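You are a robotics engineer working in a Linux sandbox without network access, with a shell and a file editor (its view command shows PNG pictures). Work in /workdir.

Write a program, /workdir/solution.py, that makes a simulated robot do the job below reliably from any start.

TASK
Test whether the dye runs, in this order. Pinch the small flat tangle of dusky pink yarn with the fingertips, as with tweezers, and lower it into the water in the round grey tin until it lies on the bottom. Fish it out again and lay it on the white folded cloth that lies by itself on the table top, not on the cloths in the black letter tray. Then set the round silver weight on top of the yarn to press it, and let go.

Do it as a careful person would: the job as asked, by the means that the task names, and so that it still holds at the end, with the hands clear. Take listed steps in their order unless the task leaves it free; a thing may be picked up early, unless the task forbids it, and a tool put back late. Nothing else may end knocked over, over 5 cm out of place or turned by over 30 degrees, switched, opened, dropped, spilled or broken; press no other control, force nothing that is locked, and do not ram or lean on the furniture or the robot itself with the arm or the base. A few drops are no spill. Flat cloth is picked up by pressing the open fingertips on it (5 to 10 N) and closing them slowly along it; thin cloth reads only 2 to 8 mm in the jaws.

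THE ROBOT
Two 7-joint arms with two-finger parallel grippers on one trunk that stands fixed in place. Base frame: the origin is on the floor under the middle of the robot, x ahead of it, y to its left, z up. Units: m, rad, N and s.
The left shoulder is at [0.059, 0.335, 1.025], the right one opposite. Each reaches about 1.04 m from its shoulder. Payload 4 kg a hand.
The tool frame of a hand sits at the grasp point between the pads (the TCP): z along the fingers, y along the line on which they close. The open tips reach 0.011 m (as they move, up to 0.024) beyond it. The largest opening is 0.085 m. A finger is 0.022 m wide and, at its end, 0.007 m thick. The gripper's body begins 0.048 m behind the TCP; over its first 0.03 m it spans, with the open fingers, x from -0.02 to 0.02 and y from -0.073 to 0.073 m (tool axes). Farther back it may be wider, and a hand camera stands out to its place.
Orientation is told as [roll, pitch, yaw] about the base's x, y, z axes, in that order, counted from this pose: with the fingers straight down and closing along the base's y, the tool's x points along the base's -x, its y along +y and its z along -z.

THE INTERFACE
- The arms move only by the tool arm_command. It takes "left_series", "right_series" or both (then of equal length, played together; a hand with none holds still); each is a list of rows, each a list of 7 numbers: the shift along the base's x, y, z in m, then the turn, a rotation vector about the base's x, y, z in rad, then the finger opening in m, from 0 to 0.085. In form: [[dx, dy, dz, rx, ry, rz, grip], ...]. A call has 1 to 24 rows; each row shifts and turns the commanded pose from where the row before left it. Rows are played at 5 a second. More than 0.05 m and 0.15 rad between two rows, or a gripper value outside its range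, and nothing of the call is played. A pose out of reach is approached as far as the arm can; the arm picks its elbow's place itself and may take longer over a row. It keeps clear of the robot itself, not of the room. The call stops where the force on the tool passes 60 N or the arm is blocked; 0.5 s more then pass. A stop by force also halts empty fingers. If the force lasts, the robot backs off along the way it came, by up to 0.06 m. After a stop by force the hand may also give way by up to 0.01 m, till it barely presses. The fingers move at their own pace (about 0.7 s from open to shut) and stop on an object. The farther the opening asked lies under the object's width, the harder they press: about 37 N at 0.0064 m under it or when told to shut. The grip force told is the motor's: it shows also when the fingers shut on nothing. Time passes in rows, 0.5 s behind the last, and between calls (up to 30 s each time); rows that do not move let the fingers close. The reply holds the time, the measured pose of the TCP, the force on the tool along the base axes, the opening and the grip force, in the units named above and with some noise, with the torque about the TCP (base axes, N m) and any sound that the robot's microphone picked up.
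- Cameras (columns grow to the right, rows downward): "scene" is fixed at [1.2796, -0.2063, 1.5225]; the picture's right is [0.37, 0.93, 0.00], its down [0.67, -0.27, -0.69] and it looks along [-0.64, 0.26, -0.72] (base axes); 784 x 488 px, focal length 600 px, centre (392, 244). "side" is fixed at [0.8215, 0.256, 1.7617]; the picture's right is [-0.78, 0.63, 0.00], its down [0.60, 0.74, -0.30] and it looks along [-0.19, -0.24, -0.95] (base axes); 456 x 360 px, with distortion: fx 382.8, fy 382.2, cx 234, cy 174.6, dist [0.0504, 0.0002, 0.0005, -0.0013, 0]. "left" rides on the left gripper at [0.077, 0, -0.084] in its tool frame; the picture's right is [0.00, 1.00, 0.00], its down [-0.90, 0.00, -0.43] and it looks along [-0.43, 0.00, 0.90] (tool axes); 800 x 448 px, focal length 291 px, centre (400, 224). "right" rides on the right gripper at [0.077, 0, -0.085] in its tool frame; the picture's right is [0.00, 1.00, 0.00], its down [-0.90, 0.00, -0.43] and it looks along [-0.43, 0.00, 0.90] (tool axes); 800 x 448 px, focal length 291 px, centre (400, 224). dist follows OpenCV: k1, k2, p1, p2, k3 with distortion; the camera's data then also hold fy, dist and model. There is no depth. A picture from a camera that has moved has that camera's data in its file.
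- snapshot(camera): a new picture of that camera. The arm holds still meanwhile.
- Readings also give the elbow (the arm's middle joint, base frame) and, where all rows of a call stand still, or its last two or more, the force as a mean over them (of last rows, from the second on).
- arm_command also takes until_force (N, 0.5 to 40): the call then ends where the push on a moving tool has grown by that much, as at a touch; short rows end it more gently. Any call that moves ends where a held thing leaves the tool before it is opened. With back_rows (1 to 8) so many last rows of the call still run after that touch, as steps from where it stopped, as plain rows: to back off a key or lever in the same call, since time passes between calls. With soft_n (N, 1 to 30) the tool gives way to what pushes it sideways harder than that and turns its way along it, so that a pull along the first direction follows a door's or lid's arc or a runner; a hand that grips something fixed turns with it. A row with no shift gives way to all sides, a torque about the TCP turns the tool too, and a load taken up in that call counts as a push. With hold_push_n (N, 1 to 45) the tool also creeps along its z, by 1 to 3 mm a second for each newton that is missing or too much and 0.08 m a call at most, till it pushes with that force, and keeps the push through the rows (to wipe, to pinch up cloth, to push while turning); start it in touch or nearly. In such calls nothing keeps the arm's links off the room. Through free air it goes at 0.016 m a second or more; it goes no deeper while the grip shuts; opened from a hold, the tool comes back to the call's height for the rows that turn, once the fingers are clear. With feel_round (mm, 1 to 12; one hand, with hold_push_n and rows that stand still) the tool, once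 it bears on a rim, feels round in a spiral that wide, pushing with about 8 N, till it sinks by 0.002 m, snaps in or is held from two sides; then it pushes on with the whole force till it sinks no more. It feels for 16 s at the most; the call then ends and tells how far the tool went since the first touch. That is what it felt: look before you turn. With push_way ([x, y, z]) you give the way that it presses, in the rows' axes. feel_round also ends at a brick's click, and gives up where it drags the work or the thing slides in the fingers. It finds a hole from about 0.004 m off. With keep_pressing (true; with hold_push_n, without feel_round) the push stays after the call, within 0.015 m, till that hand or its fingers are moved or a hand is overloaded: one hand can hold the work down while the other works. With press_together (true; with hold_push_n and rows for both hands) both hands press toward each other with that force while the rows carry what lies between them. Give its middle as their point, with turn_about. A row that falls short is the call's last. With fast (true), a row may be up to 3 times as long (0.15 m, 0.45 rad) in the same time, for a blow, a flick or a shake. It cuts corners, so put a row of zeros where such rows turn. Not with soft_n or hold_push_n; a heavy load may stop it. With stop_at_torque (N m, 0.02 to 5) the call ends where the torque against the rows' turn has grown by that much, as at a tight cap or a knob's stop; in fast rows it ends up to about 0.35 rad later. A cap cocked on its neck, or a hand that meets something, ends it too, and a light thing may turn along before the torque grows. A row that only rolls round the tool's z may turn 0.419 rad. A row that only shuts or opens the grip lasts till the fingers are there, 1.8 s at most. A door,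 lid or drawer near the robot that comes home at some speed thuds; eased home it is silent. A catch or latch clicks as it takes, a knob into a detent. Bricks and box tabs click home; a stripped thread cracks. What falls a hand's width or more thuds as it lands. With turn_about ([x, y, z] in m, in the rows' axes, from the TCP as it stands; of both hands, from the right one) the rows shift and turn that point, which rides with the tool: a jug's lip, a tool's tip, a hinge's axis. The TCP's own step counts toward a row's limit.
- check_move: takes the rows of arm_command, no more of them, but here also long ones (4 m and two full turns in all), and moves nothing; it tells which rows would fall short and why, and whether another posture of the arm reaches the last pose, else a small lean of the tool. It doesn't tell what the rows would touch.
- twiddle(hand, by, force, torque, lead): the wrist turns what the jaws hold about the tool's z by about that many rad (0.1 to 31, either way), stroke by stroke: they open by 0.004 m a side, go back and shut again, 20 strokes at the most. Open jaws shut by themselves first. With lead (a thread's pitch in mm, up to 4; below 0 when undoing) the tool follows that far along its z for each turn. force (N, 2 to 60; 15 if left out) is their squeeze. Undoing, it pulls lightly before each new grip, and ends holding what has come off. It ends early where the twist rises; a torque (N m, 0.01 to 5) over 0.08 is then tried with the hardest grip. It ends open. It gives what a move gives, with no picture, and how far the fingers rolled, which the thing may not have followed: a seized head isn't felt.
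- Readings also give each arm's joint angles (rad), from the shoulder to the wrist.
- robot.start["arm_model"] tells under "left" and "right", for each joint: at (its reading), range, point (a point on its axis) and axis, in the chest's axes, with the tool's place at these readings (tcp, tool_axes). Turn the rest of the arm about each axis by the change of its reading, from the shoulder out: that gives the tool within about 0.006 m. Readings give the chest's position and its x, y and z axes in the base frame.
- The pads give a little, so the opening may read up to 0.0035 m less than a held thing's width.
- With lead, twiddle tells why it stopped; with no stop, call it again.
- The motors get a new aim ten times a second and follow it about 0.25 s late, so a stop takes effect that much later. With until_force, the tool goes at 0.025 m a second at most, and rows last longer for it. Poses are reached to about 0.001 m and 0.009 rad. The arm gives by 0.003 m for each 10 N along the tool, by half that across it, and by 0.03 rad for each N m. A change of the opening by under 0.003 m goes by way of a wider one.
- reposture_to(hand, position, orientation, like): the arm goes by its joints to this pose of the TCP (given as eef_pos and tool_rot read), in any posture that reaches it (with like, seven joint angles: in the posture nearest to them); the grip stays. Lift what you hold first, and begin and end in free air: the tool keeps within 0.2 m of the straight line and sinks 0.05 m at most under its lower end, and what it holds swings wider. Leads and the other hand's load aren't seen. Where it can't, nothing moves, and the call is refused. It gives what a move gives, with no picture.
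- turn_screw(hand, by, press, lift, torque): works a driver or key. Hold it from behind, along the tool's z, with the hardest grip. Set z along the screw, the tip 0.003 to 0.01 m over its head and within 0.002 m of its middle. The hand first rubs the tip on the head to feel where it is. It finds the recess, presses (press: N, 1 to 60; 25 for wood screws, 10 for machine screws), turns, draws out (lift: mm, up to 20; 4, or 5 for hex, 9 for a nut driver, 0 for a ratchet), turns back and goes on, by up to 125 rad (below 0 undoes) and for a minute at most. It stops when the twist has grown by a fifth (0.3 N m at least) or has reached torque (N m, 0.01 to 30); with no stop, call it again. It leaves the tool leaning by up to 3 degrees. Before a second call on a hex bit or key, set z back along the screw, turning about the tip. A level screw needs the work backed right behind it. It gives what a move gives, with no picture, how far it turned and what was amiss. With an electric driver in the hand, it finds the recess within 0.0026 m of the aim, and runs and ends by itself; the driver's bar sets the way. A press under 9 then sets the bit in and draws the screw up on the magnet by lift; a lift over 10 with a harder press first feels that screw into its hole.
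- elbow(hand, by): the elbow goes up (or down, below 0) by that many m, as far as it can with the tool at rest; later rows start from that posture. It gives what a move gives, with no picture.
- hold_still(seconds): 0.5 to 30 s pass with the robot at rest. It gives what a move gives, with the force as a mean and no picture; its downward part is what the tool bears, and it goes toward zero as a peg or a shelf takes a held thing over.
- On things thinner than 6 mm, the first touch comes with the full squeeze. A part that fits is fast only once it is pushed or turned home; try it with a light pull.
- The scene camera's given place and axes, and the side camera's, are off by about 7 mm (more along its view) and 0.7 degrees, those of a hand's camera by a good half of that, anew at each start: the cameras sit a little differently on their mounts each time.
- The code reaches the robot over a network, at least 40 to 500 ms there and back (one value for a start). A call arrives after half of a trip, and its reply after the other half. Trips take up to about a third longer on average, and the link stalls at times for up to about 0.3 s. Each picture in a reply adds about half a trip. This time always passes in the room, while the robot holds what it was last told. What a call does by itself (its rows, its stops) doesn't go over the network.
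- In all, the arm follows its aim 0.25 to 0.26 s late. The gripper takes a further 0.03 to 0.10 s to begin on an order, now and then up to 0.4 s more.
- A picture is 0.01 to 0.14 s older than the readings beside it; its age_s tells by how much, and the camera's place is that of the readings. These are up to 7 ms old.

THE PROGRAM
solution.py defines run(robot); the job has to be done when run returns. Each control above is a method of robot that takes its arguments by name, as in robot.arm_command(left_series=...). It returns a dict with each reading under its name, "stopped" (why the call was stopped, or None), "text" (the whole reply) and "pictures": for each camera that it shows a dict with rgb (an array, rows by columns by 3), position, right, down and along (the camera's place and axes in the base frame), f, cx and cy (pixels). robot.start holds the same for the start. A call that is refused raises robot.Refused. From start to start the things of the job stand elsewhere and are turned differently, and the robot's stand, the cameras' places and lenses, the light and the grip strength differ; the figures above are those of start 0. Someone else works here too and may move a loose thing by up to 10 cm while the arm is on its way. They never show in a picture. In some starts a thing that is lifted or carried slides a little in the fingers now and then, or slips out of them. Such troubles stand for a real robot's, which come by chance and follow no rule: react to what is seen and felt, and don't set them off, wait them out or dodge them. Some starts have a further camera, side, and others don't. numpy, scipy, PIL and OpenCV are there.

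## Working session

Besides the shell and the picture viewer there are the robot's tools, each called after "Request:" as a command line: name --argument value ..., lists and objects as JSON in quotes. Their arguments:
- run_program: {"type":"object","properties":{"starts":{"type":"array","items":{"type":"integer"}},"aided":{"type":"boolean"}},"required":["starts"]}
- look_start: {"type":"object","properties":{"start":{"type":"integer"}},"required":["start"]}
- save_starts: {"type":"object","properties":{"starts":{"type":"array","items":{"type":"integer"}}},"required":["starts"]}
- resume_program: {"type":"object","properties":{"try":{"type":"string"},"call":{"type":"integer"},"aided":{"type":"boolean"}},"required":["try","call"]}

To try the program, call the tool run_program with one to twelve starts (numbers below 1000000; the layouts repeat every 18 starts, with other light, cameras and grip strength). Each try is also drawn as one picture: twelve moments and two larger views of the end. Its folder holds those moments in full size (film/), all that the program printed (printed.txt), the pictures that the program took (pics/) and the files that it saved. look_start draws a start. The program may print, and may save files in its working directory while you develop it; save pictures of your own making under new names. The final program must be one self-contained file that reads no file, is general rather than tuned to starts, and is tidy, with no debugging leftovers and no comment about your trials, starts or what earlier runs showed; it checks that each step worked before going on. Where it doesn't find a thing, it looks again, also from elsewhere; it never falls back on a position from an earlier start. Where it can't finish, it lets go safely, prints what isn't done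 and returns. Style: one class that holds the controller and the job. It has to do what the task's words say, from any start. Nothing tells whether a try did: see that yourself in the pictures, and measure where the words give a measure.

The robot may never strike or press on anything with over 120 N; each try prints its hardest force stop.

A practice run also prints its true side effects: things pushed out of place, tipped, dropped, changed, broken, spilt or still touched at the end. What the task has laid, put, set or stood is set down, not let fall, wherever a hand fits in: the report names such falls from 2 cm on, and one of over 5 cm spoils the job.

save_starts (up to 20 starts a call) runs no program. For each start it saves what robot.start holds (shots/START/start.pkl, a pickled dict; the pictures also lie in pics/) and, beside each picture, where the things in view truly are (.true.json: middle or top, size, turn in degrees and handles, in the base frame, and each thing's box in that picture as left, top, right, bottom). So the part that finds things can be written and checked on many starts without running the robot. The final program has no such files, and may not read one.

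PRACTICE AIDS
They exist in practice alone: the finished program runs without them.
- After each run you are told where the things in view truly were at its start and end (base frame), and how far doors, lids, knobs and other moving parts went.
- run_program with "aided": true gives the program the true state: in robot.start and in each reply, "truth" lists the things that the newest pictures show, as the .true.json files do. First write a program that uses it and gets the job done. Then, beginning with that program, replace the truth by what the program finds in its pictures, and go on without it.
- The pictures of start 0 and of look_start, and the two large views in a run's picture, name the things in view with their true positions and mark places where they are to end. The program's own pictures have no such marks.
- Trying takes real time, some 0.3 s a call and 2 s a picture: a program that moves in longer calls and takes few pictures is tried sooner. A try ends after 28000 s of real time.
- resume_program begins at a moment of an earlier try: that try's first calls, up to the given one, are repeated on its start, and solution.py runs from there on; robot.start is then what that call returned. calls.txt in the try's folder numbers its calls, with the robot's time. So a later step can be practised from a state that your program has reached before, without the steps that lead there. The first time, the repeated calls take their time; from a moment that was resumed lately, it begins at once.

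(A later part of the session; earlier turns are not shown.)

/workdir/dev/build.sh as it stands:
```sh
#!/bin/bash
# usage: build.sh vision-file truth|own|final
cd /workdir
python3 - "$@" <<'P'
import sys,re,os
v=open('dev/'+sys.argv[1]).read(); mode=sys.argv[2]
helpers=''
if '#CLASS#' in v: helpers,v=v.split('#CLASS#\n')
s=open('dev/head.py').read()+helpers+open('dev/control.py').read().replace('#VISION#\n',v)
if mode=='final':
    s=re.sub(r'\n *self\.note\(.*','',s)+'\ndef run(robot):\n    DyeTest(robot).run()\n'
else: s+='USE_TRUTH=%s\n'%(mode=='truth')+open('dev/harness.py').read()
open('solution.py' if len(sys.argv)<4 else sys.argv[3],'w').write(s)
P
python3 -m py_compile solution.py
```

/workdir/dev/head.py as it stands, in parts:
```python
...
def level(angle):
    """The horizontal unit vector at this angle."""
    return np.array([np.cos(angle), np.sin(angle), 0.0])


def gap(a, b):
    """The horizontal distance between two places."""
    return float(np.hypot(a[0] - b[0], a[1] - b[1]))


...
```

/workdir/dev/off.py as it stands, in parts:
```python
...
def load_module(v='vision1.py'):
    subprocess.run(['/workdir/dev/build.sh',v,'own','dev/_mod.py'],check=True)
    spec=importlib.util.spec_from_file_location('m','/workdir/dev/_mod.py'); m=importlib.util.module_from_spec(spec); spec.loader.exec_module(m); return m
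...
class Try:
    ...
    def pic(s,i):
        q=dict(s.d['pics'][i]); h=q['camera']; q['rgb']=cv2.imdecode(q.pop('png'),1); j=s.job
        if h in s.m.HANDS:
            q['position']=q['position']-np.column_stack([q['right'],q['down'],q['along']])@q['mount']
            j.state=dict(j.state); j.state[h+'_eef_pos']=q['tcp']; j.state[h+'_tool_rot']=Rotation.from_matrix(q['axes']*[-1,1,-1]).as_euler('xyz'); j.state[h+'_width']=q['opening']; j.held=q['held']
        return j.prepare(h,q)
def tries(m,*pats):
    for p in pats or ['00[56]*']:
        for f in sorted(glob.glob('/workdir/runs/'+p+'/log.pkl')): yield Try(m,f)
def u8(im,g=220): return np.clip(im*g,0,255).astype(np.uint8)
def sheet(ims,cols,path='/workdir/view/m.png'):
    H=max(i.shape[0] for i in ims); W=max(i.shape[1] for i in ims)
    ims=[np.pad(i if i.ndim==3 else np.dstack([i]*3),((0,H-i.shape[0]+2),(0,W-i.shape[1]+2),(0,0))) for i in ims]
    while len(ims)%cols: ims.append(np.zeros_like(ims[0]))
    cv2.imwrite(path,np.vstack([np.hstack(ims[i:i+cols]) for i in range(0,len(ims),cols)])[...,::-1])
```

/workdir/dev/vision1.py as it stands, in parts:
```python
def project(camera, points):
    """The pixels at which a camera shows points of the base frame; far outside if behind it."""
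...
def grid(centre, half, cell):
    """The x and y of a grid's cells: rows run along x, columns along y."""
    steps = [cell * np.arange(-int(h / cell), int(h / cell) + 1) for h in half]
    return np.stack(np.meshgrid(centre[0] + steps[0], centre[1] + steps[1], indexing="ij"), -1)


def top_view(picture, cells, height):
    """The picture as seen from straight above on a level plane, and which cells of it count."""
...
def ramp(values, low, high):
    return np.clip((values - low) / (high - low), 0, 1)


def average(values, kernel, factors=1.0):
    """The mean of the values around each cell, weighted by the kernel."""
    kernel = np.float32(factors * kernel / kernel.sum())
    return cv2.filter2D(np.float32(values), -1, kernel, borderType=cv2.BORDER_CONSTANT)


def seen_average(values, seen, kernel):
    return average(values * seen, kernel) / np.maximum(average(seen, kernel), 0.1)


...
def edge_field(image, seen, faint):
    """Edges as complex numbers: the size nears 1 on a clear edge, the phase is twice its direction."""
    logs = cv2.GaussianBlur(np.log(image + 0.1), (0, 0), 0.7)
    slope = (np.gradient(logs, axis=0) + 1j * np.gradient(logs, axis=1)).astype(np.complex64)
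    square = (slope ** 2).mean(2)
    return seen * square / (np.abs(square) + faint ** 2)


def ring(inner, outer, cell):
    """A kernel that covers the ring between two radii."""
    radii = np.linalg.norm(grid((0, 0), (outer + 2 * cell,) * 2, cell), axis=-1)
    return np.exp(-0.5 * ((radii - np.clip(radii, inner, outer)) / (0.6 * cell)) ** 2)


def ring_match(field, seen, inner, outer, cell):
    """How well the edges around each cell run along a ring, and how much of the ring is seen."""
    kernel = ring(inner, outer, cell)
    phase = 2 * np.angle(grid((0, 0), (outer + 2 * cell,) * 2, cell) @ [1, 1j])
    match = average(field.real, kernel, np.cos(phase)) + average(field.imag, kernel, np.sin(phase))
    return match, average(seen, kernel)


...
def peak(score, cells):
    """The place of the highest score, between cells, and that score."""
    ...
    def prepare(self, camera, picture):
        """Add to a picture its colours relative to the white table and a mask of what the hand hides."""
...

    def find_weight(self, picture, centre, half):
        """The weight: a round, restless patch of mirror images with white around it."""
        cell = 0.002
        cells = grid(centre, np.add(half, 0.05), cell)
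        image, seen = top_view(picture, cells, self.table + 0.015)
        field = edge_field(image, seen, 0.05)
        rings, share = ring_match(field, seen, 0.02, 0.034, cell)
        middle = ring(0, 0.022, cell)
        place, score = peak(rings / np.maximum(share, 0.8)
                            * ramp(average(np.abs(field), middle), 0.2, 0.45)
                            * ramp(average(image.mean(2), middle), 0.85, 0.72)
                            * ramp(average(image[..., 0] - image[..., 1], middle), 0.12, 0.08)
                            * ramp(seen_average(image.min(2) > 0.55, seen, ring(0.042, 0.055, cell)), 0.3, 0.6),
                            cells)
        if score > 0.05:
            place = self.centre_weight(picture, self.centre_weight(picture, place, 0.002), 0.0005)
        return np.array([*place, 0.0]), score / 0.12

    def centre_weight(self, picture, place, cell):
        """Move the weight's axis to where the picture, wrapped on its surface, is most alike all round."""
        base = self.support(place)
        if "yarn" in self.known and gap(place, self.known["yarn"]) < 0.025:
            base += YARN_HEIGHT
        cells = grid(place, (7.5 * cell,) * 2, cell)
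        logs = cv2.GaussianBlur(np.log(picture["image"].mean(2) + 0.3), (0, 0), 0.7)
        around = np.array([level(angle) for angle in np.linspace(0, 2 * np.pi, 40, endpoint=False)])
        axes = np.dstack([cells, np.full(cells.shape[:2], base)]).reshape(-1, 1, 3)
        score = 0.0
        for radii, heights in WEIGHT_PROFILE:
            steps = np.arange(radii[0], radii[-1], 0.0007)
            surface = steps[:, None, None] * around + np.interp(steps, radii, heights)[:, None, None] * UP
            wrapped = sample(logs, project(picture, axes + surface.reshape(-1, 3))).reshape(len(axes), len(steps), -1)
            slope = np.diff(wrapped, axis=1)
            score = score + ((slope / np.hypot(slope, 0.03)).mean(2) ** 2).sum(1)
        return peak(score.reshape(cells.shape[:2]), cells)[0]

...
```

```bash
cd /workdir; cat dev/harness.py; cat dev/ev.py; cat dev/off.py; cat dev/mont.py; ls runs; ls runs/006* | head -30
```

```text
import pickle, traceback
NAMES={'yarn tangle':'yarn','striped tin':'tin','folded cotton':'cloth','pattern weight':'weight'}
class Spy:
    def __init__(s,robot):
        s.r=robot; s.start=robot.start; s.Refused=robot.Refused; s.truth={}; s.lines=[]; s.take(robot.start)
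    def take(s,r):
        for t in r.get('truth') or []:
            if t['name'] in NAMES: s.truth[NAMES[t['name']]]=t
    def __getattr__(s,n):
        f=getattr(s.r,n)
        def g(**k):
            r=f(**k); s.take(r)
            if n=='arm_command':
                h='left' if 'left_series' in k else 'right'
                short=[v for kk,v in r.items() if 'out of reach' in kk]
                s.lines.append('%s t%.1f n%d %s %s F%s w%.4f g%.0f q%s %s %s'%(h[0],r['time'],len(k[h+'_series']),k.get('until_force',''),r[h+'_eef_pos'],r[h+'_wrist_force'],r[h+'_width'],r[h+'_grip_force'],np.round(r[h+'_joint angles'],1)[[3,5,6]],(r['stopped'] or '')[:150].replace('the force on the tool changed by as much as was asked; the commanded pose now lies on the row\'s line, as far along as the tool got','touch'),('SHORT %s'%short if short else '')+''.join(' SOUND %s'%v for kk,v in r.items() if 'sound' in kk or 'heard' in kk)))
            return r
        return g
class Dev(DyeTest):
    def __init__(s,robot):
        super().__init__(robot); s.pics=[]; s.cases=[]
    def note(s,*a):
        s.robot.lines.append('NOTE '+' '.join(x if isinstance(x,str) else str(np.round(x,4)) for x in a))
    def picture(s,camera):
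        p=super().picture(camera); p['id']=len(s.pics)
        q={k:v for k,v in p.items() if k in('position','right','down','along','f','cx','cy','fy','dist','camera','tcp','axes','opening','held','id')}
        if camera in HANDS: q['mount']=s.mount[camera].copy()
        q['png']=cv2.imencode('.png',p['rgb'])[1]; q['truth']=dict(s.robot.truth); q['time']=s.state['time']; s.pics.append(q)
        s.note('pic',str(p['id']),camera,*['%s %s y%s t%s'%(n,t['centre'],t['yaw'],t['tilt']) for n,t in s.robot.truth.items() if n in('yarn','weight')])
        return p
    def detect(s,name,pictures,centre,half):
        got=super().detect(name,pictures,centre,half); t=s.robot.truth.get(name); true=None
        if t is not None:
            true=np.array([*t['centre'][:2],np.radians(t['yaw']+(90 if name=='yarn' else 0))])
        s.cases.append(dict(name=name,ids=[p['id'] for p in pictures],centre=centre,half=half,got=got,true=true,known=dict(s.known),table=s.table))
        if got is not None and true is not None: s.note('det',name,'err',np.round(1000*(got[:2]-true[:2]),1),np.degrees(wrap(got[2]-true[2],np.pi)).round() if name in('yarn','cloth') else '')
        elif got is None: s.note('det',name,'none')
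        return true if USE_TRUTH else got
def run(robot):
    spy=Spy(robot); job=Dev(spy)
    import builtins
    globals()['print']=lambda *a:(builtins.print(*a),spy.lines.append('PRINT '+' '.join(map(str,a))))
    try: job.run()
    except Exception: print(traceback.format_exc()[-600:])
    open('trace.txt','w').write('\n'.join(spy.lines)+'\n')
    st={k:v for k,v in robot.start.items() if k!='text'}
    pickle.dump(dict(start=st,pics=job.pics,cases=job.cases),open('log.pkl','wb'))
from off import *
import time
m=load_module(); names=sys.argv[1].split(','); rows={}; verbose='-v' in sys.argv; false={}
def blank(p,true,n):
    p=dict(p); r={'yarn':.05,'tin':.085,'weight':.04,'cloth':.14}[n]
    pts=np.array([[*true[:2],z]+r*m.level(a) for a in np.linspace(0,6.28,16) for z in (.74,.8)])
    p['free']=cv2.fillConvexPoly(p['free'].copy(),cv2.convexHull(m.project(p,pts).astype(np.int32)),0); return p
for t in tries(m,*[a for a in sys.argv[2:] if a[0]!='-']):
    fixed=set()
    for c in t.d['cases']:
        n=c['name']
        if n not in names: continue
        if c['true'] is None: continue
        sets=[([t.pic(i) for i in c['ids']],None)]
        if n not in fixed and '-f' in sys.argv:
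            fixed.add(n); sets+=[([t.job.prepare(k,p)],k) for k,p in t.d['start']['pictures'].items() if k not in m.HANDS]
        for pics,cam in sets:
            t.job.known=dict(c['known']); t.job.table=c['table']; t0=time.time(); t.notes.clear()
            if n=='cloth':
                for k in('yarn','weight'):
                    tr=t.d['pics'][c['ids'][0]]['truth'].get(k)
                    if tr: t.job.known[k]=np.array([*tr['centre'][:2],0])
            t.job.detect(n,pics,c['centre'],c['half']); g=t.job.raw; e=np.full(2,999.) if g is None else 1000*(g[:2]-c['true'][:2])
            a=0 if g is None or n in('tin','weight') else np.degrees(m.wrap(g[2]-c['true'][2],np.pi))
            if n=='yarn' and g is not None: e=np.array([e@m.level(c['true'][2])[:2],e@m.level(c['true'][2]+np.pi/2)[:2]])
            key=(n,cam or ('wide' if max(c['half'])>.2 else 'held' if pics[0].get('held') else 'near')); sc=t.job.score
            rows.setdefault(key,[]).append((*e,a,sc,time.time()-t0))
            lim={'yarn':9,'tin':8,'weight':3 if key[1]!='wide' else 10,'cloth':12}[n]*(1 if cam is None else 5)
            if verbose or (np.hypot(*e)>lim and sc>.9) or (sc<1.2 and not cam and key!=('tin','near')): print(t.name,c['ids'],key,np.round(e,1),round(a),'score %.2f'%sc)
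            if '-n' in sys.argv:
                t.job.detect(n,[blank(p,c['true'],n) for p in pics],c['centre'],c['half']); false.setdefault(key,[]).append((round(t.job.score,2),t.name[-7:],c['ids'][0],None if t.job.raw is None else t.job.raw[:2].round(2).tolist()))
for k,v in sorted(rows.items()):
    v=np.array(v); ok=v[(np.hypot(v[:,0],v[:,1])<50)&(v[:,3]>1)]
    if len(ok): print(k,len(v),'ok',len(ok),'mean',ok[:,:3].mean(0).round(1),'sd',ok[:,:3].std(0).round(1),'max',np.abs(ok[:,:3]).max(0).round(1),'score min/med %.2f %.2f'%(ok[:,3].min(),np.median(ok[:,3])),'t %.1f'%v[:,4].mean(),'FALSE' if k in false else '',sorted(false.get(k,[]),key=lambda x:-x[0])[:2] or '')
    else: print(k,len(v),'none ok',v[:,3].round(2))
"""Offline access to logged tries."""
import pickle,glob,sys,os,subprocess,importlib.util,numpy as np,cv2
from scipy.spatial.transform import Rotation
def load_module(v='vision1.py'):
    subprocess.run(['/workdir/dev/build.sh',v,'own','dev/_mod.py'],check=True)
    spec=importlib.util.spec_from_file_location('m','/workdir/dev/_mod.py'); m=importlib.util.module_from_spec(spec); spec.loader.exec_module(m); return m
class Fake:
    def __init__(s,start): s.start=dict(start)
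class Try:
    def __init__(s,m,path):
        s.m=m; s.name=path.split('/')[-2]; s.d=pickle.load(open(path,'rb')); s.job=m.DyeTest(Fake(s.d['start'])); s.job.note=lambda *a:s.notes.append(a); s.notes=[]
        for h in m.HANDS:
            s.job.state=dict(s.d['start']); s.job.held=None
            first=s.job.prepare(h,s.d['start']['pictures'][h])
            q=[p for p in s.d['pics'] if p['camera']==h][0]
            s.job.calibrate(h,[s.pic(q['id']),first])
    def pic(s,i):
        q=dict(s.d['pics'][i]); h=q['camera']; q['rgb']=cv2.imdecode(q.pop('png'),1); j=s.job
        if h in s.m.HANDS:
            q['position']=q['position']-np.column_stack([q['right'],q['down'],q['along']])@q['mount']
            j.state=dict(j.state); j.state[h+'_eef_pos']=q['tcp']; j.state[h+'_tool_rot']=Rotation.from_matrix(q['axes']*[-1,1,-1]).as_euler('xyz'); j.state[h+'_width']=q['opening']; j.held=q['held']
        return j.prepare(h,q)
def tries(m,*pats):
    for p in pats or ['00[56]*']:
        for f in sorted(glob.glob('/workdir/runs/'+p+'/log.pkl')): yield Try(m,f)
def u8(im,g=220): return np.clip(im*g,0,255).astype(np.uint8)
def sheet(ims,cols,path='/workdir/view/m.png'):
    H=max(i.shape[0] for i in ims); W=max(i.shape[1] for i in ims)
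    ims=[np.pad(i if i.ndim==3 else np.dstack([i]*3),((0,H-i.shape[0]+2),(0,W-i.shape[1]+2),(0,0))) for i in ims]
    while len(ims)%cols: ims.append(np.zeros_like(ims[0]))
    cv2.imwrite(path,np.vstack([np.hstack(ims[i:i+cols]) for i in range(0,len(ims),cols)])[...,::-1])
import sys,numpy as np,cv2
out=sys.argv[1]; cols=int(sys.argv[2]); w=int(sys.argv[3]); ims=[]
for f in sys.argv[4:]:
    crop=None
    if ':' in f: f,c=f.split(':'); crop=[int(x) for x in c.split(',')]
    im=cv2.imread(f)
    if crop: im=im[crop[1]:crop[3],crop[0]:crop[2]]
    im=cv2.resize(im,(w,int(im.shape[0]*w/im.shape[1])),interpolation=cv2.INTER_CUBIC if w>im.shape[1] else cv2.INTER_AREA)
    cv2.putText(im,'/'.join(f.split('/')[-3::2])[-28:-4],(4,14),0,.45,(0,255,255),1); ims.append(im)
h=max(i.shape[0] for i in ims); ims=[np.pad(i,((0,h-i.shape[0]),(0,0),(0,0))) for i in ims]
while len(ims)%cols: ims.append(np.zeros_like(ims[0]))
cv2.imwrite(out,np.vstack([np.hstack(ims[i:i+cols]) for i in range(0,len(ims),cols)]))
002_start0
003_start5
004_start5
005_start1
005_start4
006_start18
006_start19
006_start20
006_start21
006_start24
006_start25
006_start26
006_start27
006_start28
006_start29
006_start30
006_start31
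runs/006_start18:
calls.txt
film
film.png
log.pkl
pics
printed.txt
solution.py
trace.txt

runs/006_start19:
calls.txt
film
film.png
log.pkl
pics
printed.txt
solution.py
trace.txt

runs/006_start20:
calls.txt
film
film.png
log.pkl
pics
printed.txt
solution.py
trace.txt
```

View /workdir/runs/006_start24/film.png

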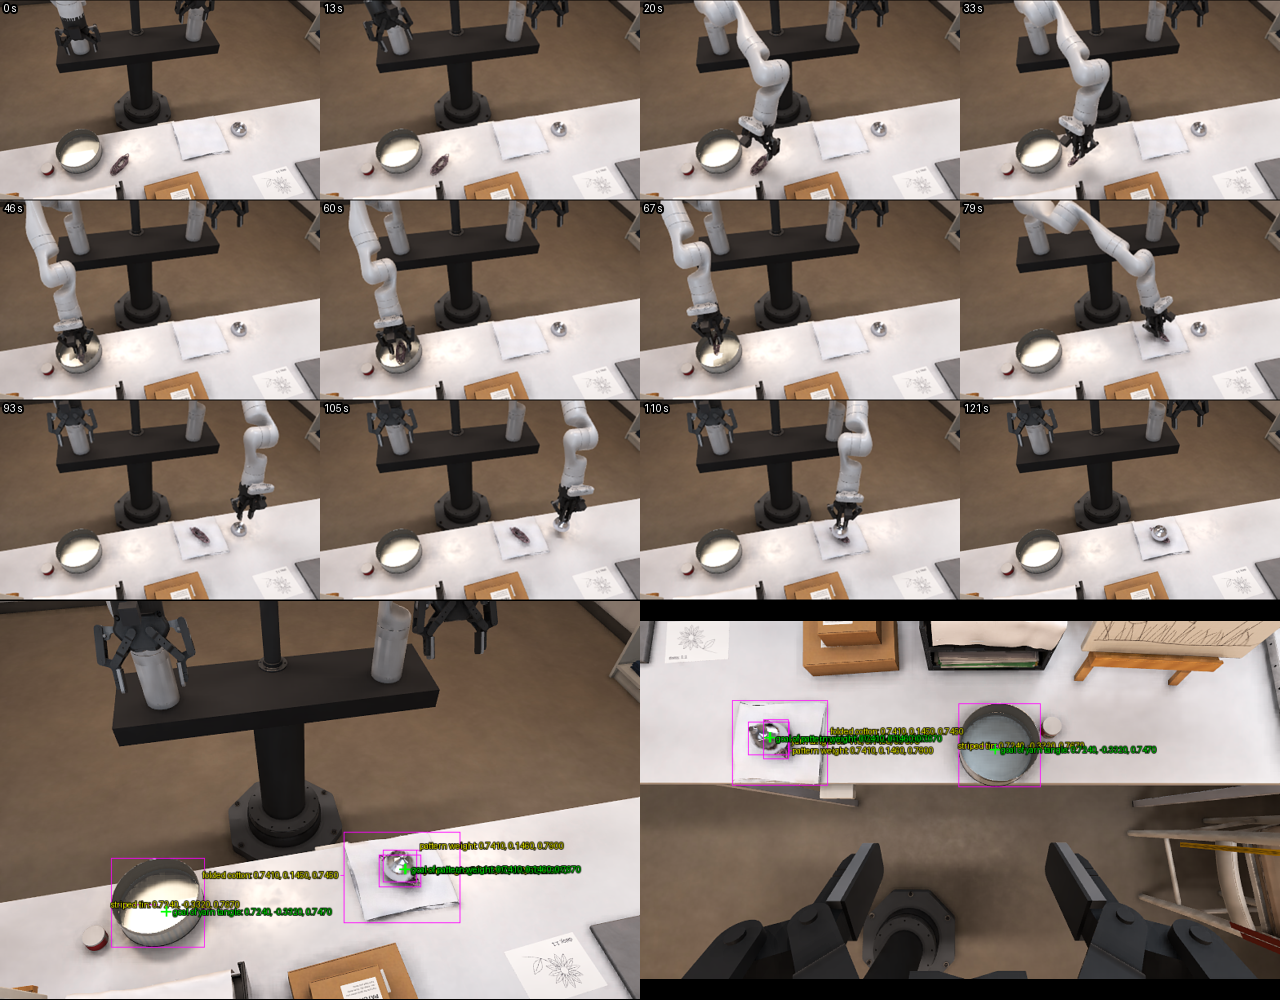

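```bash
cd /workdir; cat runs/006_start24/printed.txt; cut -c1-230 runs/006_start24/trace.txt | head -130; ls runs/006_start24/pics | head -40
```

```text
Done.
l t5.5 n24  [0.5207, 0.244, 1.1248] F[0.2, 0.1, -0.3] w0.0853 g0 q[1.6 1.1 0.6]  
l t7.6 n7  [0.5415, 0.2585, 1.1296] F[0.2, -0.8, -0.3] w0.0853 g0 q[ 1.7  0.9 -0.3]  
r t13.2 n24  [0.5289, -0.2592, 1.1159] F[-1.2, -0.6, -0.4] w0.0854 g0 q[1.6 1.  0.5]  
r t15.4 n7  [0.5388, -0.2593, 1.1309] F[-0.4, -0.4, -0.3] w0.0854 g0 q[ 1.7  0.9 -0.3]  
NOTE pic 0 left yarn [0.801, -0.186, 0.746] y44.0 t0 weight [0.743, 0.323, 0.766] y-12.0 t0
NOTE pic 1 right yarn [0.801, -0.186, 0.746] y44.0 t0 weight [0.743, 0.323, 0.766] y-12.0 t0
NOTE det tin none
NOTE det cloth none
NOTE det yarn none
NOTE det weight none
r t19.7 n14  [0.7969, -0.1819, 0.8405] F[-0.2, -0.7, 0.2] w0.0854 g0 q[ 0.5  1.3 -1.3]  
NOTE pic 2 right yarn [0.801, -0.186, 0.746] y44.0 t0 weight [0.743, 0.323, 0.766] y-12.0 t0
NOTE det tin none
NOTE det yarn none
r t21.9 n5  [0.7962, -0.1811, 0.8394] F[0.4, -0.1, 0.0] w0.0545 g0 q[ 0.5  1.3 -1.3]  
r t26.9 n24 3.0 [0.7952, -0.1798, 0.7627] F[0.2, 0.1, 1.2] w0.0545 g0 q[ 0.6  1.2 -1.3] stopped in row 21 (right hand): touch
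r t27.9 n1  [0.7947, -0.1799, 0.7663] F[1.0, 0.5, 0.3] w0.0545 g0 q[ 0.6  1.2 -1.3]  
r t29.2 n1  [0.7946, -0.1798, 0.7678] F[-0.9, -0.4, 2.1] w0.0202 g38 q[ 0.6  1.2 -1.3]  
r t32.6 n6  [0.7966, -0.1797, 0.8412] F[-0.2, 0.8, 0.3] w0.0202 g37 q[ 0.5  1.3 -1.3]  
r t35.5 n11  [0.7157, -0.3318, 0.841] F[1.0, -0.2, -0.1] w0.0202 g38 q[ 1.4  0.7 -0.5]  
NOTE pic 3 right yarn [0.725, -0.332, 0.82] y90.0 t1 weight [0.743, 0.323, 0.766] y-12.0 t0
NOTE det tin none
r t37.7 n5  [0.7159, -0.3316, 0.8412] F[0.3, -0.4, -0.3] w0.0202 g38 q[ 1.4  0.7 -0.5]  
r t42.4 n22 3.0 [0.7168, -0.33, 0.7718] F[-0.2, 0.5, 0.1] w0.0202 g38 q[ 1.4  0.5 -0.6] stopped in row 20 (right hand): touch
NOTE pic 4 right yarn [0.726, -0.33, 0.751] y90.0 t1 weight [0.743, 0.323, 0.766] y-12.0 t0
NOTE bottom 0.002 0.0 4
r t48.0 n1  [0.717, -0.3301, 0.7719] F[-0.1, 0.1, -0.3] w0.0524 g0 q[ 1.4  0.5 -0.6]  
r t49.9 n6  [0.7162, -0.3321, 0.848] F[0.1, -1.0, -0.5] w0.0524 g0 q[ 1.4  0.7 -0.5]  
r t51.3 n1  [0.7166, -0.332, 0.8474] F[0.4, 0.4, 0.1] w0.0853 g0 q[ 1.4  0.7 -0.5]  
NOTE pic 5 right yarn [0.727, -0.33, 0.76] y90.0 t0 weight [0.743, 0.323, 0.766] y-12.0 t0
NOTE det yarn none
NOTE det tin none
r t53.4 n5  [0.719, -0.329, 0.8392] F[0.0, 0.3, -0.2] w0.0853 g0 q[ 1.5  0.5 -0.6]  
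NOTE pic 6 right yarn [0.727, -0.33, 0.76] y90.0 t0 weight [0.743, 0.323, 0.766] y-12.0 t0
NOTE det tin none
NOTE det yarn none
r t56.0 n5  [0.718, -0.3283, 0.8378] F[0.7, -0.8, -0.6] w0.0543 g0 q[ 1.5  0.5 -0.6]  
r t59.9 n16 3.0 [0.7188, -0.3276, 0.7759] F[-0.6, -0.4, 0.4] w0.0543 g0 q[ 1.5  0.4 -0.6]  
r t61.3 n1  [0.7186, -0.3288, 0.7769] F[-0.7, -1.1, 0.0] w0.0217 g38 q[ 1.5  0.4 -0.6]  
r t64.5 n6  [0.7167, -0.3297, 0.8412] F[0.2, -0.2, -1.2] w0.0217 g38 q[ 1.5  0.5 -0.5]  
r t72.1 n23  [0.7348, 0.1407, 0.8406] F[0.0, 0.7, 0.7] w0.0217 g38 q[ 0.6  1.  -0.2]  
NOTE pic 7 right yarn [0.742, 0.146, 0.824] y124.0 t1 weight [0.743, 0.323, 0.766] y-12.0 t0
NOTE det cloth none
r t74.2 n5  [0.735, 0.1412, 0.8409] F[0.0, 0.0, 0.3] w0.0217 g38 q[ 0.6  1.  -0.2]  
r t78.7 n22 3.0 [0.734, 0.1408, 0.7775] F[1.0, 0.3, 0.7] w0.0217 g37 q[ 0.6  0.9 -0.3] stopped in row 18 (right hand): touch
r t80.0 n1  [0.734, 0.1408, 0.7775] F[0.3, -0.2, -1.1] w0.0526 g0 q[ 0.6  0.9 -0.3]  
r t82.0 n6  [0.7339, 0.1425, 0.849] F[0.7, 0.7, -0.1] w0.0526 g0 q[ 0.6  1.  -0.2]  
r t83.3 n1  [0.7335, 0.142, 0.8485] F[0.0, 0.8, -0.4] w0.0851 g0 q[ 0.6  1.  -0.2]  
NOTE pic 8 right yarn [0.741, 0.146, 0.757] y124.0 t0 weight [0.743, 0.323, 0.766] y-12.0 t0
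NOTE det yarn none
NOTE det cloth none
r t88.1 n18  [0.5381, -0.2597, 1.128] F[0.6, -0.3, 0.0] w0.0851 g0 q[ 1.7  0.9 -0.3]  
l t91.4 n13  [0.7397, 0.3227, 0.8484] F[0.6, -0.2, -0.3] w0.0853 g0 q[ 1.2  0.8 -0.1]  
NOTE pic 9 left yarn [0.741, 0.146, 0.757] y124.0 t0 weight [0.743, 0.323, 0.766] y-12.0 t0
NOTE det weight none
l t93.2 n1  [0.7396, 0.3225, 0.8485] F[-0.3, -0.5, 0.0] w0.0359 g0 q[ 1.2  0.8 -0.1]  
l t95.0 n5  [0.7401, 0.3212, 0.8473] F[-0.4, -0.3, 0.6] w0.0359 g0 q[ 1.2  0.8 -0.1]  
l t99.0 n18 3.0 [0.7402, 0.3228, 0.7947] F[-0.2, -0.4, 1.5] w0.0366 g0 q[ 1.3  0.7 -0.1] stopped in row 16 (left hand): touch
NOTE dome 0.0295 0.2618
l t99.9 n1  [0.7411, 0.3214, 0.8004] F[0.0, -0.1, -0.2] w0.0361 g0 q[ 1.2  0.7 -0.1]  
l t101.3 n1  [0.7413, 0.3219, 0.8015] F[-0.3, 1.6, 3.0] w0.0158 g38 q[ 1.2  0.7 -0.1]  
l t104.9 n8  [0.7434, 0.3209, 0.8438] F[0.4, 0.1, -2.5] w0.0158 g38 q[ 1.2  0.8 -0.1]  
l t107.2 n8  [0.7334, 0.2353, 0.8414] F[0.9, 0.2, -2.8] w0.0158 g38 q[1.2 0.8 0.1]  
NOTE pic 10 left yarn [0.741, 0.146, 0.757] y124.0 t0 weight [0.736, 0.235, 0.806] y-26.0 t0
NOTE det yarn none
l t110.2 n9  [0.7388, 0.1445, 0.8436] F[-0.2, 0.9, -3.0] w0.0158 g38 q[ 1.1  0.8 -0.1]  
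NOTE pic 11 left yarn [0.741, 0.146, 0.757] y124.0 t0 weight [0.741, 0.144, 0.808] y-27.0 t0
NOTE det ends none
l t112.8 n12 4.0 [0.7387, 0.1461, 0.8251] F[-0.5, 0.5, -1.0] w0.0158 g37 q[ 1.1  0.8 -0.1] stopped in row 7 (left hand): touch
NOTE set 0.0236
l t114.2 n1  [0.739, 0.1453, 0.8255] F[-0.8, 0.3, 0.0] w0.0401 g0 q[ 1.1  0.8 -0.1]  
l t116.1 n6  [0.7389, 0.1452, 0.8843] F[0.2, -0.3, -0.7] w0.0401 g0 q[ 1.1  0.9 -0.1]  
l t117.5 n1  [0.7384, 0.1452, 0.8836] F[1.2, -0.2, 0.4] w0.0853 g0 q[ 1.1  0.9 -0.1]  
NOTE pic 12 left yarn [0.741, 0.146, 0.757] y124.0 t0 weight [0.741, 0.146, 0.79] y-27.0 t0
NOTE det ends none
NOTE det weight none
l t121.2 n13  [0.5412, 0.2596, 1.1294] F[0.2, -1.2, 0.2] w0.0853 g0 q[ 1.7  0.9 -0.3]  
PRINT Done.
000_left.json
000_left.png
000_right.json
000_right.png
000_scene.json
000_scene.png
000_side.json
000_side.png
007_left.json
007_left.png
008_right.json
008_right.png
011_right.json
011_right.png
021_right.json
021_right.png
027_right.json
027_right.png
032_right.json
032_right.png
034_right.json
034_right.png
045_right.json
045_right.png
052_right.json
052_right.png
056_left.json
056_left.png
068_left.json
068_left.png
070_left.json
070_left.png
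077_left.json
077_left.png
```

```bash
cd /workdir/dev; cat > t3.py <<'E'
from off import *
m=load_module()
def blank(p,true,r=.04):
    p=dict(p)
    pts=np.array([[*true[:2],z]+r*m.level(a) for a in np.linspace(0,6.28,16) for z in (.74,.8)])
    p['free']=cv2.fillConvexPoly(p['free'].copy(),cv2.convexHull(m.project(p,pts).astype(np.int32)),0); return p
T=[];F=[]
for t in tries(m):
    seenw=0
    for c in t.d['cases']:
        if c['name']!='weight' or c['true'] is None: continue
        pics=[t.pic(i) for i in c['ids']]
        if max(c['half'])>.2:
            if seenw: continue
            seenw=1; pics+=[t.job.prepare(k,p) for k,p in t.d['start']['pictures'].items() if k not in m.HANDS]
        t.job.known=dict(c['known']); t.job.table=c['table']
        for p in pics:
            for lst,q in((T,p),(F,blank(p,c['true']))):
                pl,sc=t.job.find_weight(q,c['centre'],c['half'])
                if lst is T and m.gap(pl,c['true'])>.04: continue
                im,_=m.top_view(p,m.grid(pl,(.06,.06),.001),.755); im=u8(im).copy()
                cv2.putText(im,'%.1f %s%s'%(sc,p['camera'][:2],'W' if max(c['half'])>.2 else ''),(2,12),0,.4,(0,0,255),1); lst.append((sc,im))
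F.sort(key=lambda x:-x[0]); T.sort(key=lambda x:x[0])
sheet([x[1] for x in F[:36]]+[x[1] for x in T[:60]],12)
E
time python3 t3.py
```

```text
real	0m35.355s
user	0m32.442s
sys	0m3.096s
```

View /workdir/view/m.png

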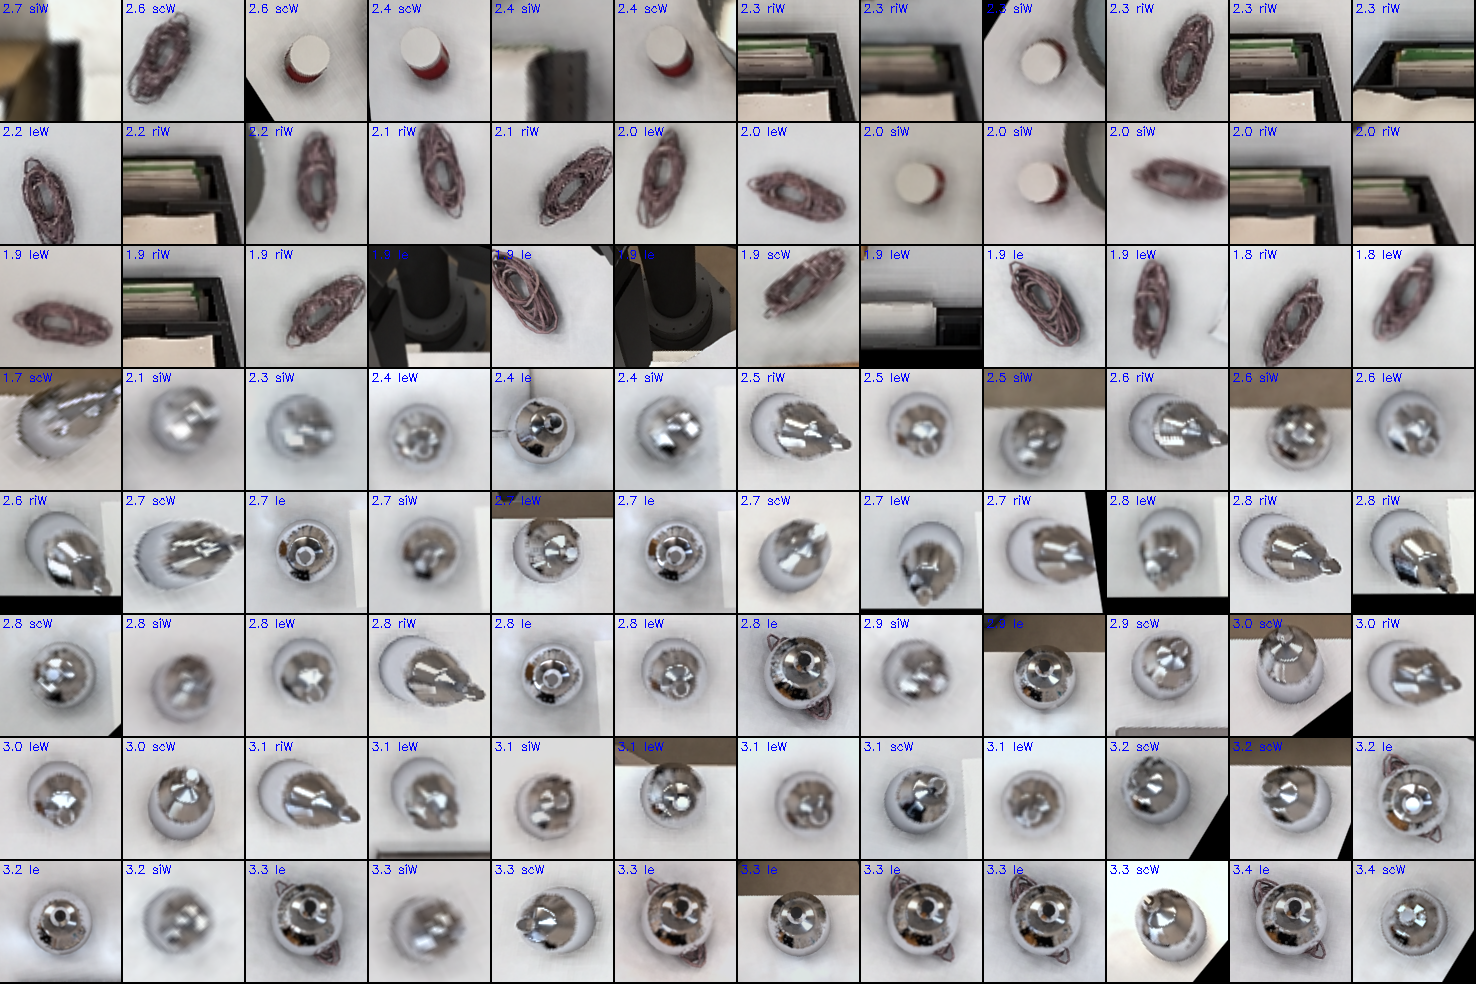

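```bash
cd /workdir/dev; python3 - <<'E'
s=open('vision1.py').read()
a=s.index("    def find_weight"); b=s.index("    def centre_weight")
s=s[:a]+'''    def find_weight(self, picture, centre, half):
        """The weight: a round, restless, grey patch of mirror images with white around it."""
        cell = 0.002
        cells = grid(centre, np.add(half, 0.05), cell)
        image, seen = top_view(picture, cells, self.table + 0.015)
        field = edge_field(image, seen, 0.05)
        rings, share = ring_match(field, seen, 0.02, 0.034, cell)
        middle, whole = ring(0, 0.022, cell), ring(0, 0.03, cell)
        one_way = np.hypot(average(field.real, whole), average(field.imag, whole))
        red, green, blue = np.moveaxis(np.log(image + 0.06), -1, 0)
        reddish = red - green - np.abs(green - blue) > 0.06
        brightness = average(image.mean(2), middle)
        place, score = peak(rings / np.maximum(share, 0.8)
                            * ramp(average(np.abs(field), middle), 0.2, 0.45)
                            * ramp(one_way, 0.42, 0.25)
                            * ramp(brightness, 0.85, 0.72) * ramp(brightness, 0.22, 0.34)
                            * ramp(average(reddish, whole), 0.14, 0.05)
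                            * ramp(seen_average(image.min(2) > 0.55, seen, ring(0.042, 0.055, cell)), 0.3, 0.6),
                            cells)
        if score > 0.05:
            place = self.centre_weight(picture, self.centre_weight(picture, place, 0.002), 0.0005)
        return np.array([*place, 0.0]), score / 0.12

'''+s[b:]
open('vision1.py','w').write(s)
E
sed -i 's/F\[:36\]/F[:24]/; s/T\[:60\]/T[:36]/' t3.py; python3 t3.py
```

```text
(no output)
```

View /workdir/view/m.png

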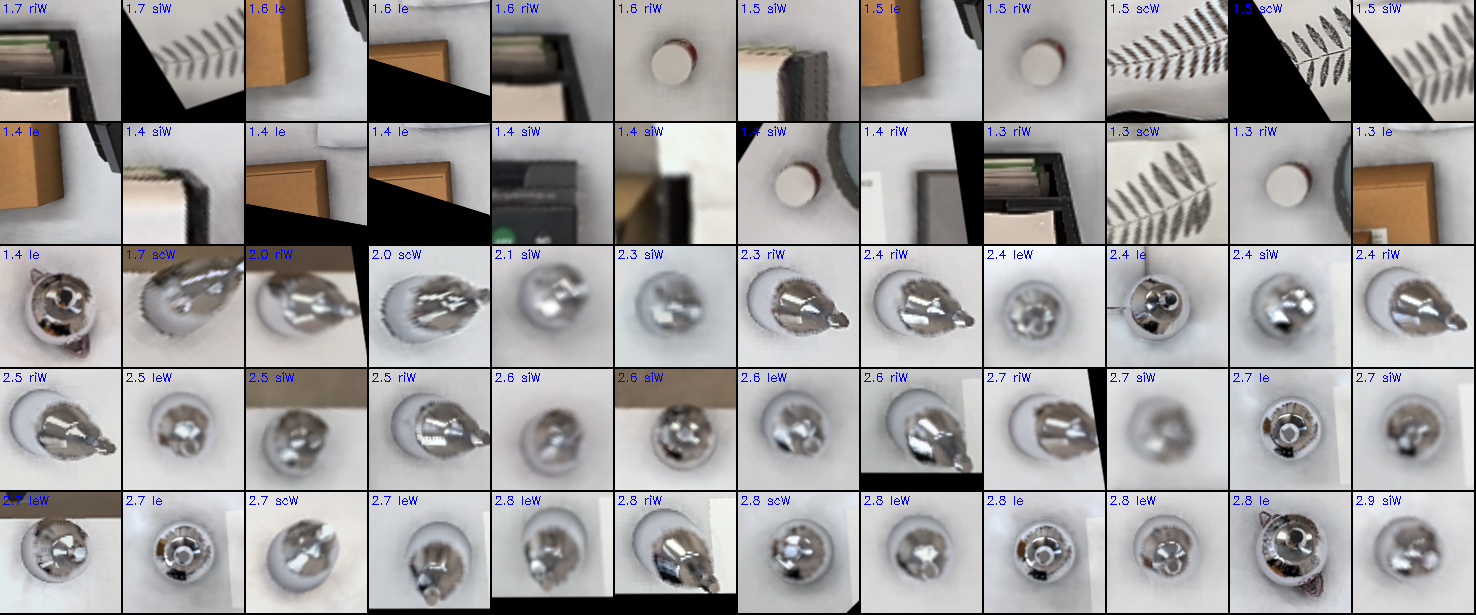

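```bash
cd /workdir/dev; python3 - <<'E'
s=open('vision1.py').read()
s=s.replace('''def ring_match(field, seen, inner, outer, cell):
    """How well the edges around each cell run along a ring, and how much of the ring is seen."""
    kernel = ring(inner, outer, cell)
    phase = 2 * np.angle(grid((0, 0), (outer + 2 * cell,) * 2, cell) @ [1, 1j])
    match = average(field.real, kernel, np.cos(phase)) + average(field.imag, kernel, np.sin(phase))
    return match, average(seen, kernel)
''','''def ring_match(field, seen, inner, outer, cell, facing=None):
    """How well the edges around each cell run along a ring, or the part of it that faces one way,
    and how much of that is seen."""
    kernel = ring(inner, outer, cell)
    angles = np.angle(grid((0, 0), (outer + 2 * cell,) * 2, cell) @ [1, 1j])
    if facing is not None:
        kernel = kernel * np.maximum(np.cos(angles - facing), 0)
    match = average(field.real, kernel, np.cos(2 * angles)) + average(field.imag, kernel, np.sin(2 * angles))
    return match, average(seen, kernel)
''')
s=s.replace('''        rings, share = ring_match(field, seen, 0.02, 0.034, cell)
''','''        arcs = [ring_match(field, seen, 0.02, 0.034, cell, facing)[0] for facing in np.arange(6) * np.pi / 3]
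''')
s=s.replace('''peak(rings / np.maximum(share, 0.8)
                            * ramp(average(np.abs(field), middle), 0.2, 0.45)
''','''peak(np.mean(arcs, axis=0) * ramp(np.min(arcs, axis=0), 0.0, 0.12)
                            * ramp(average(np.abs(field), ring(0, 0.012, cell)), 0.15, 0.35)
''').replace("ramp(average(reddish, whole), 0.14, 0.05)","ramp(average(reddish, whole), 0.2, 0.08)").replace("ramp(brightness, 0.22, 0.34)","ramp(brightness, 0.18, 0.3)")
open('vision1.py','w').write(s)
E
python3 t3.py
```

```text
(no output)
```

View /workdir/view/m.png

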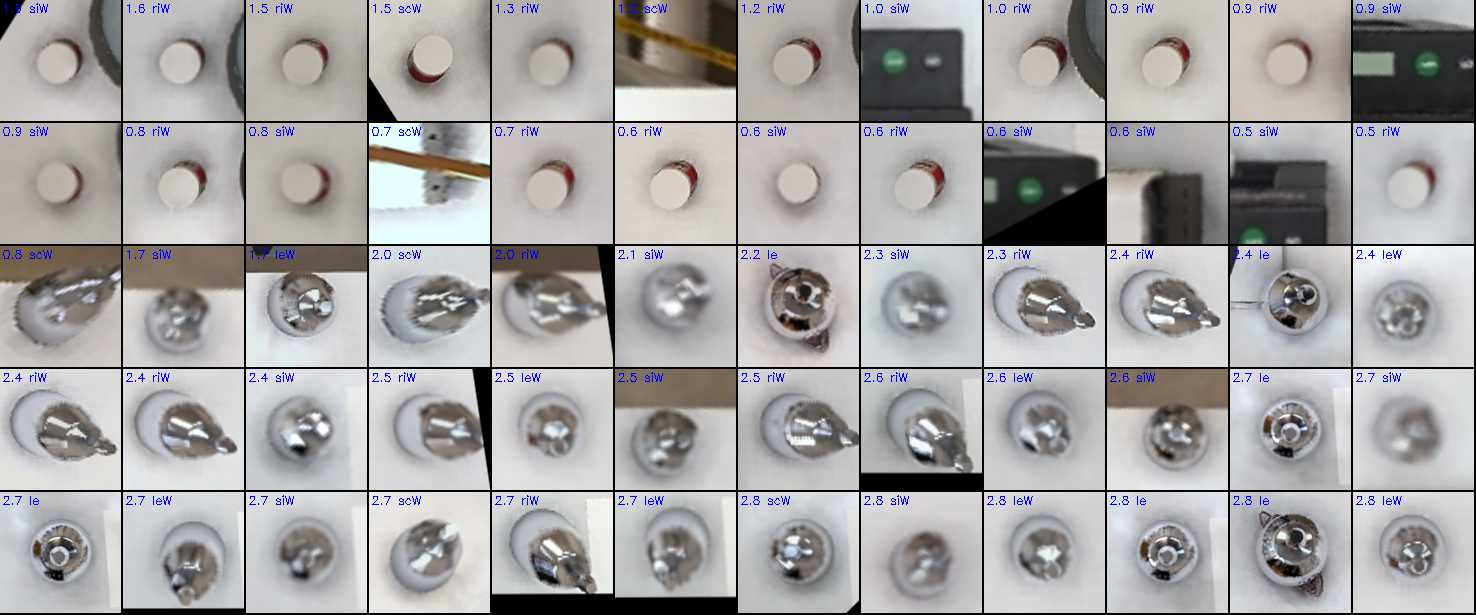

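```bash
cd /workdir/dev; python3 - <<'E'
s=open('vision1.py').read()
s=s.replace('''                            * ramp(average(np.abs(field), ring(0, 0.012, cell)), 0.15, 0.35)
''','''                            * ramp(cv2.erode(average(np.abs(field), ring(0, 0.01, cell)), np.ones((7, 7))), 0.08, 0.2)
''').replace("ramp(np.min(arcs, axis=0), 0.0, 0.12)","ramp(np.min(arcs, axis=0), 0.0, 0.1)")
open('vision1.py','w').write(s)
E
python3 t3.py
```

```text
(no output)
```

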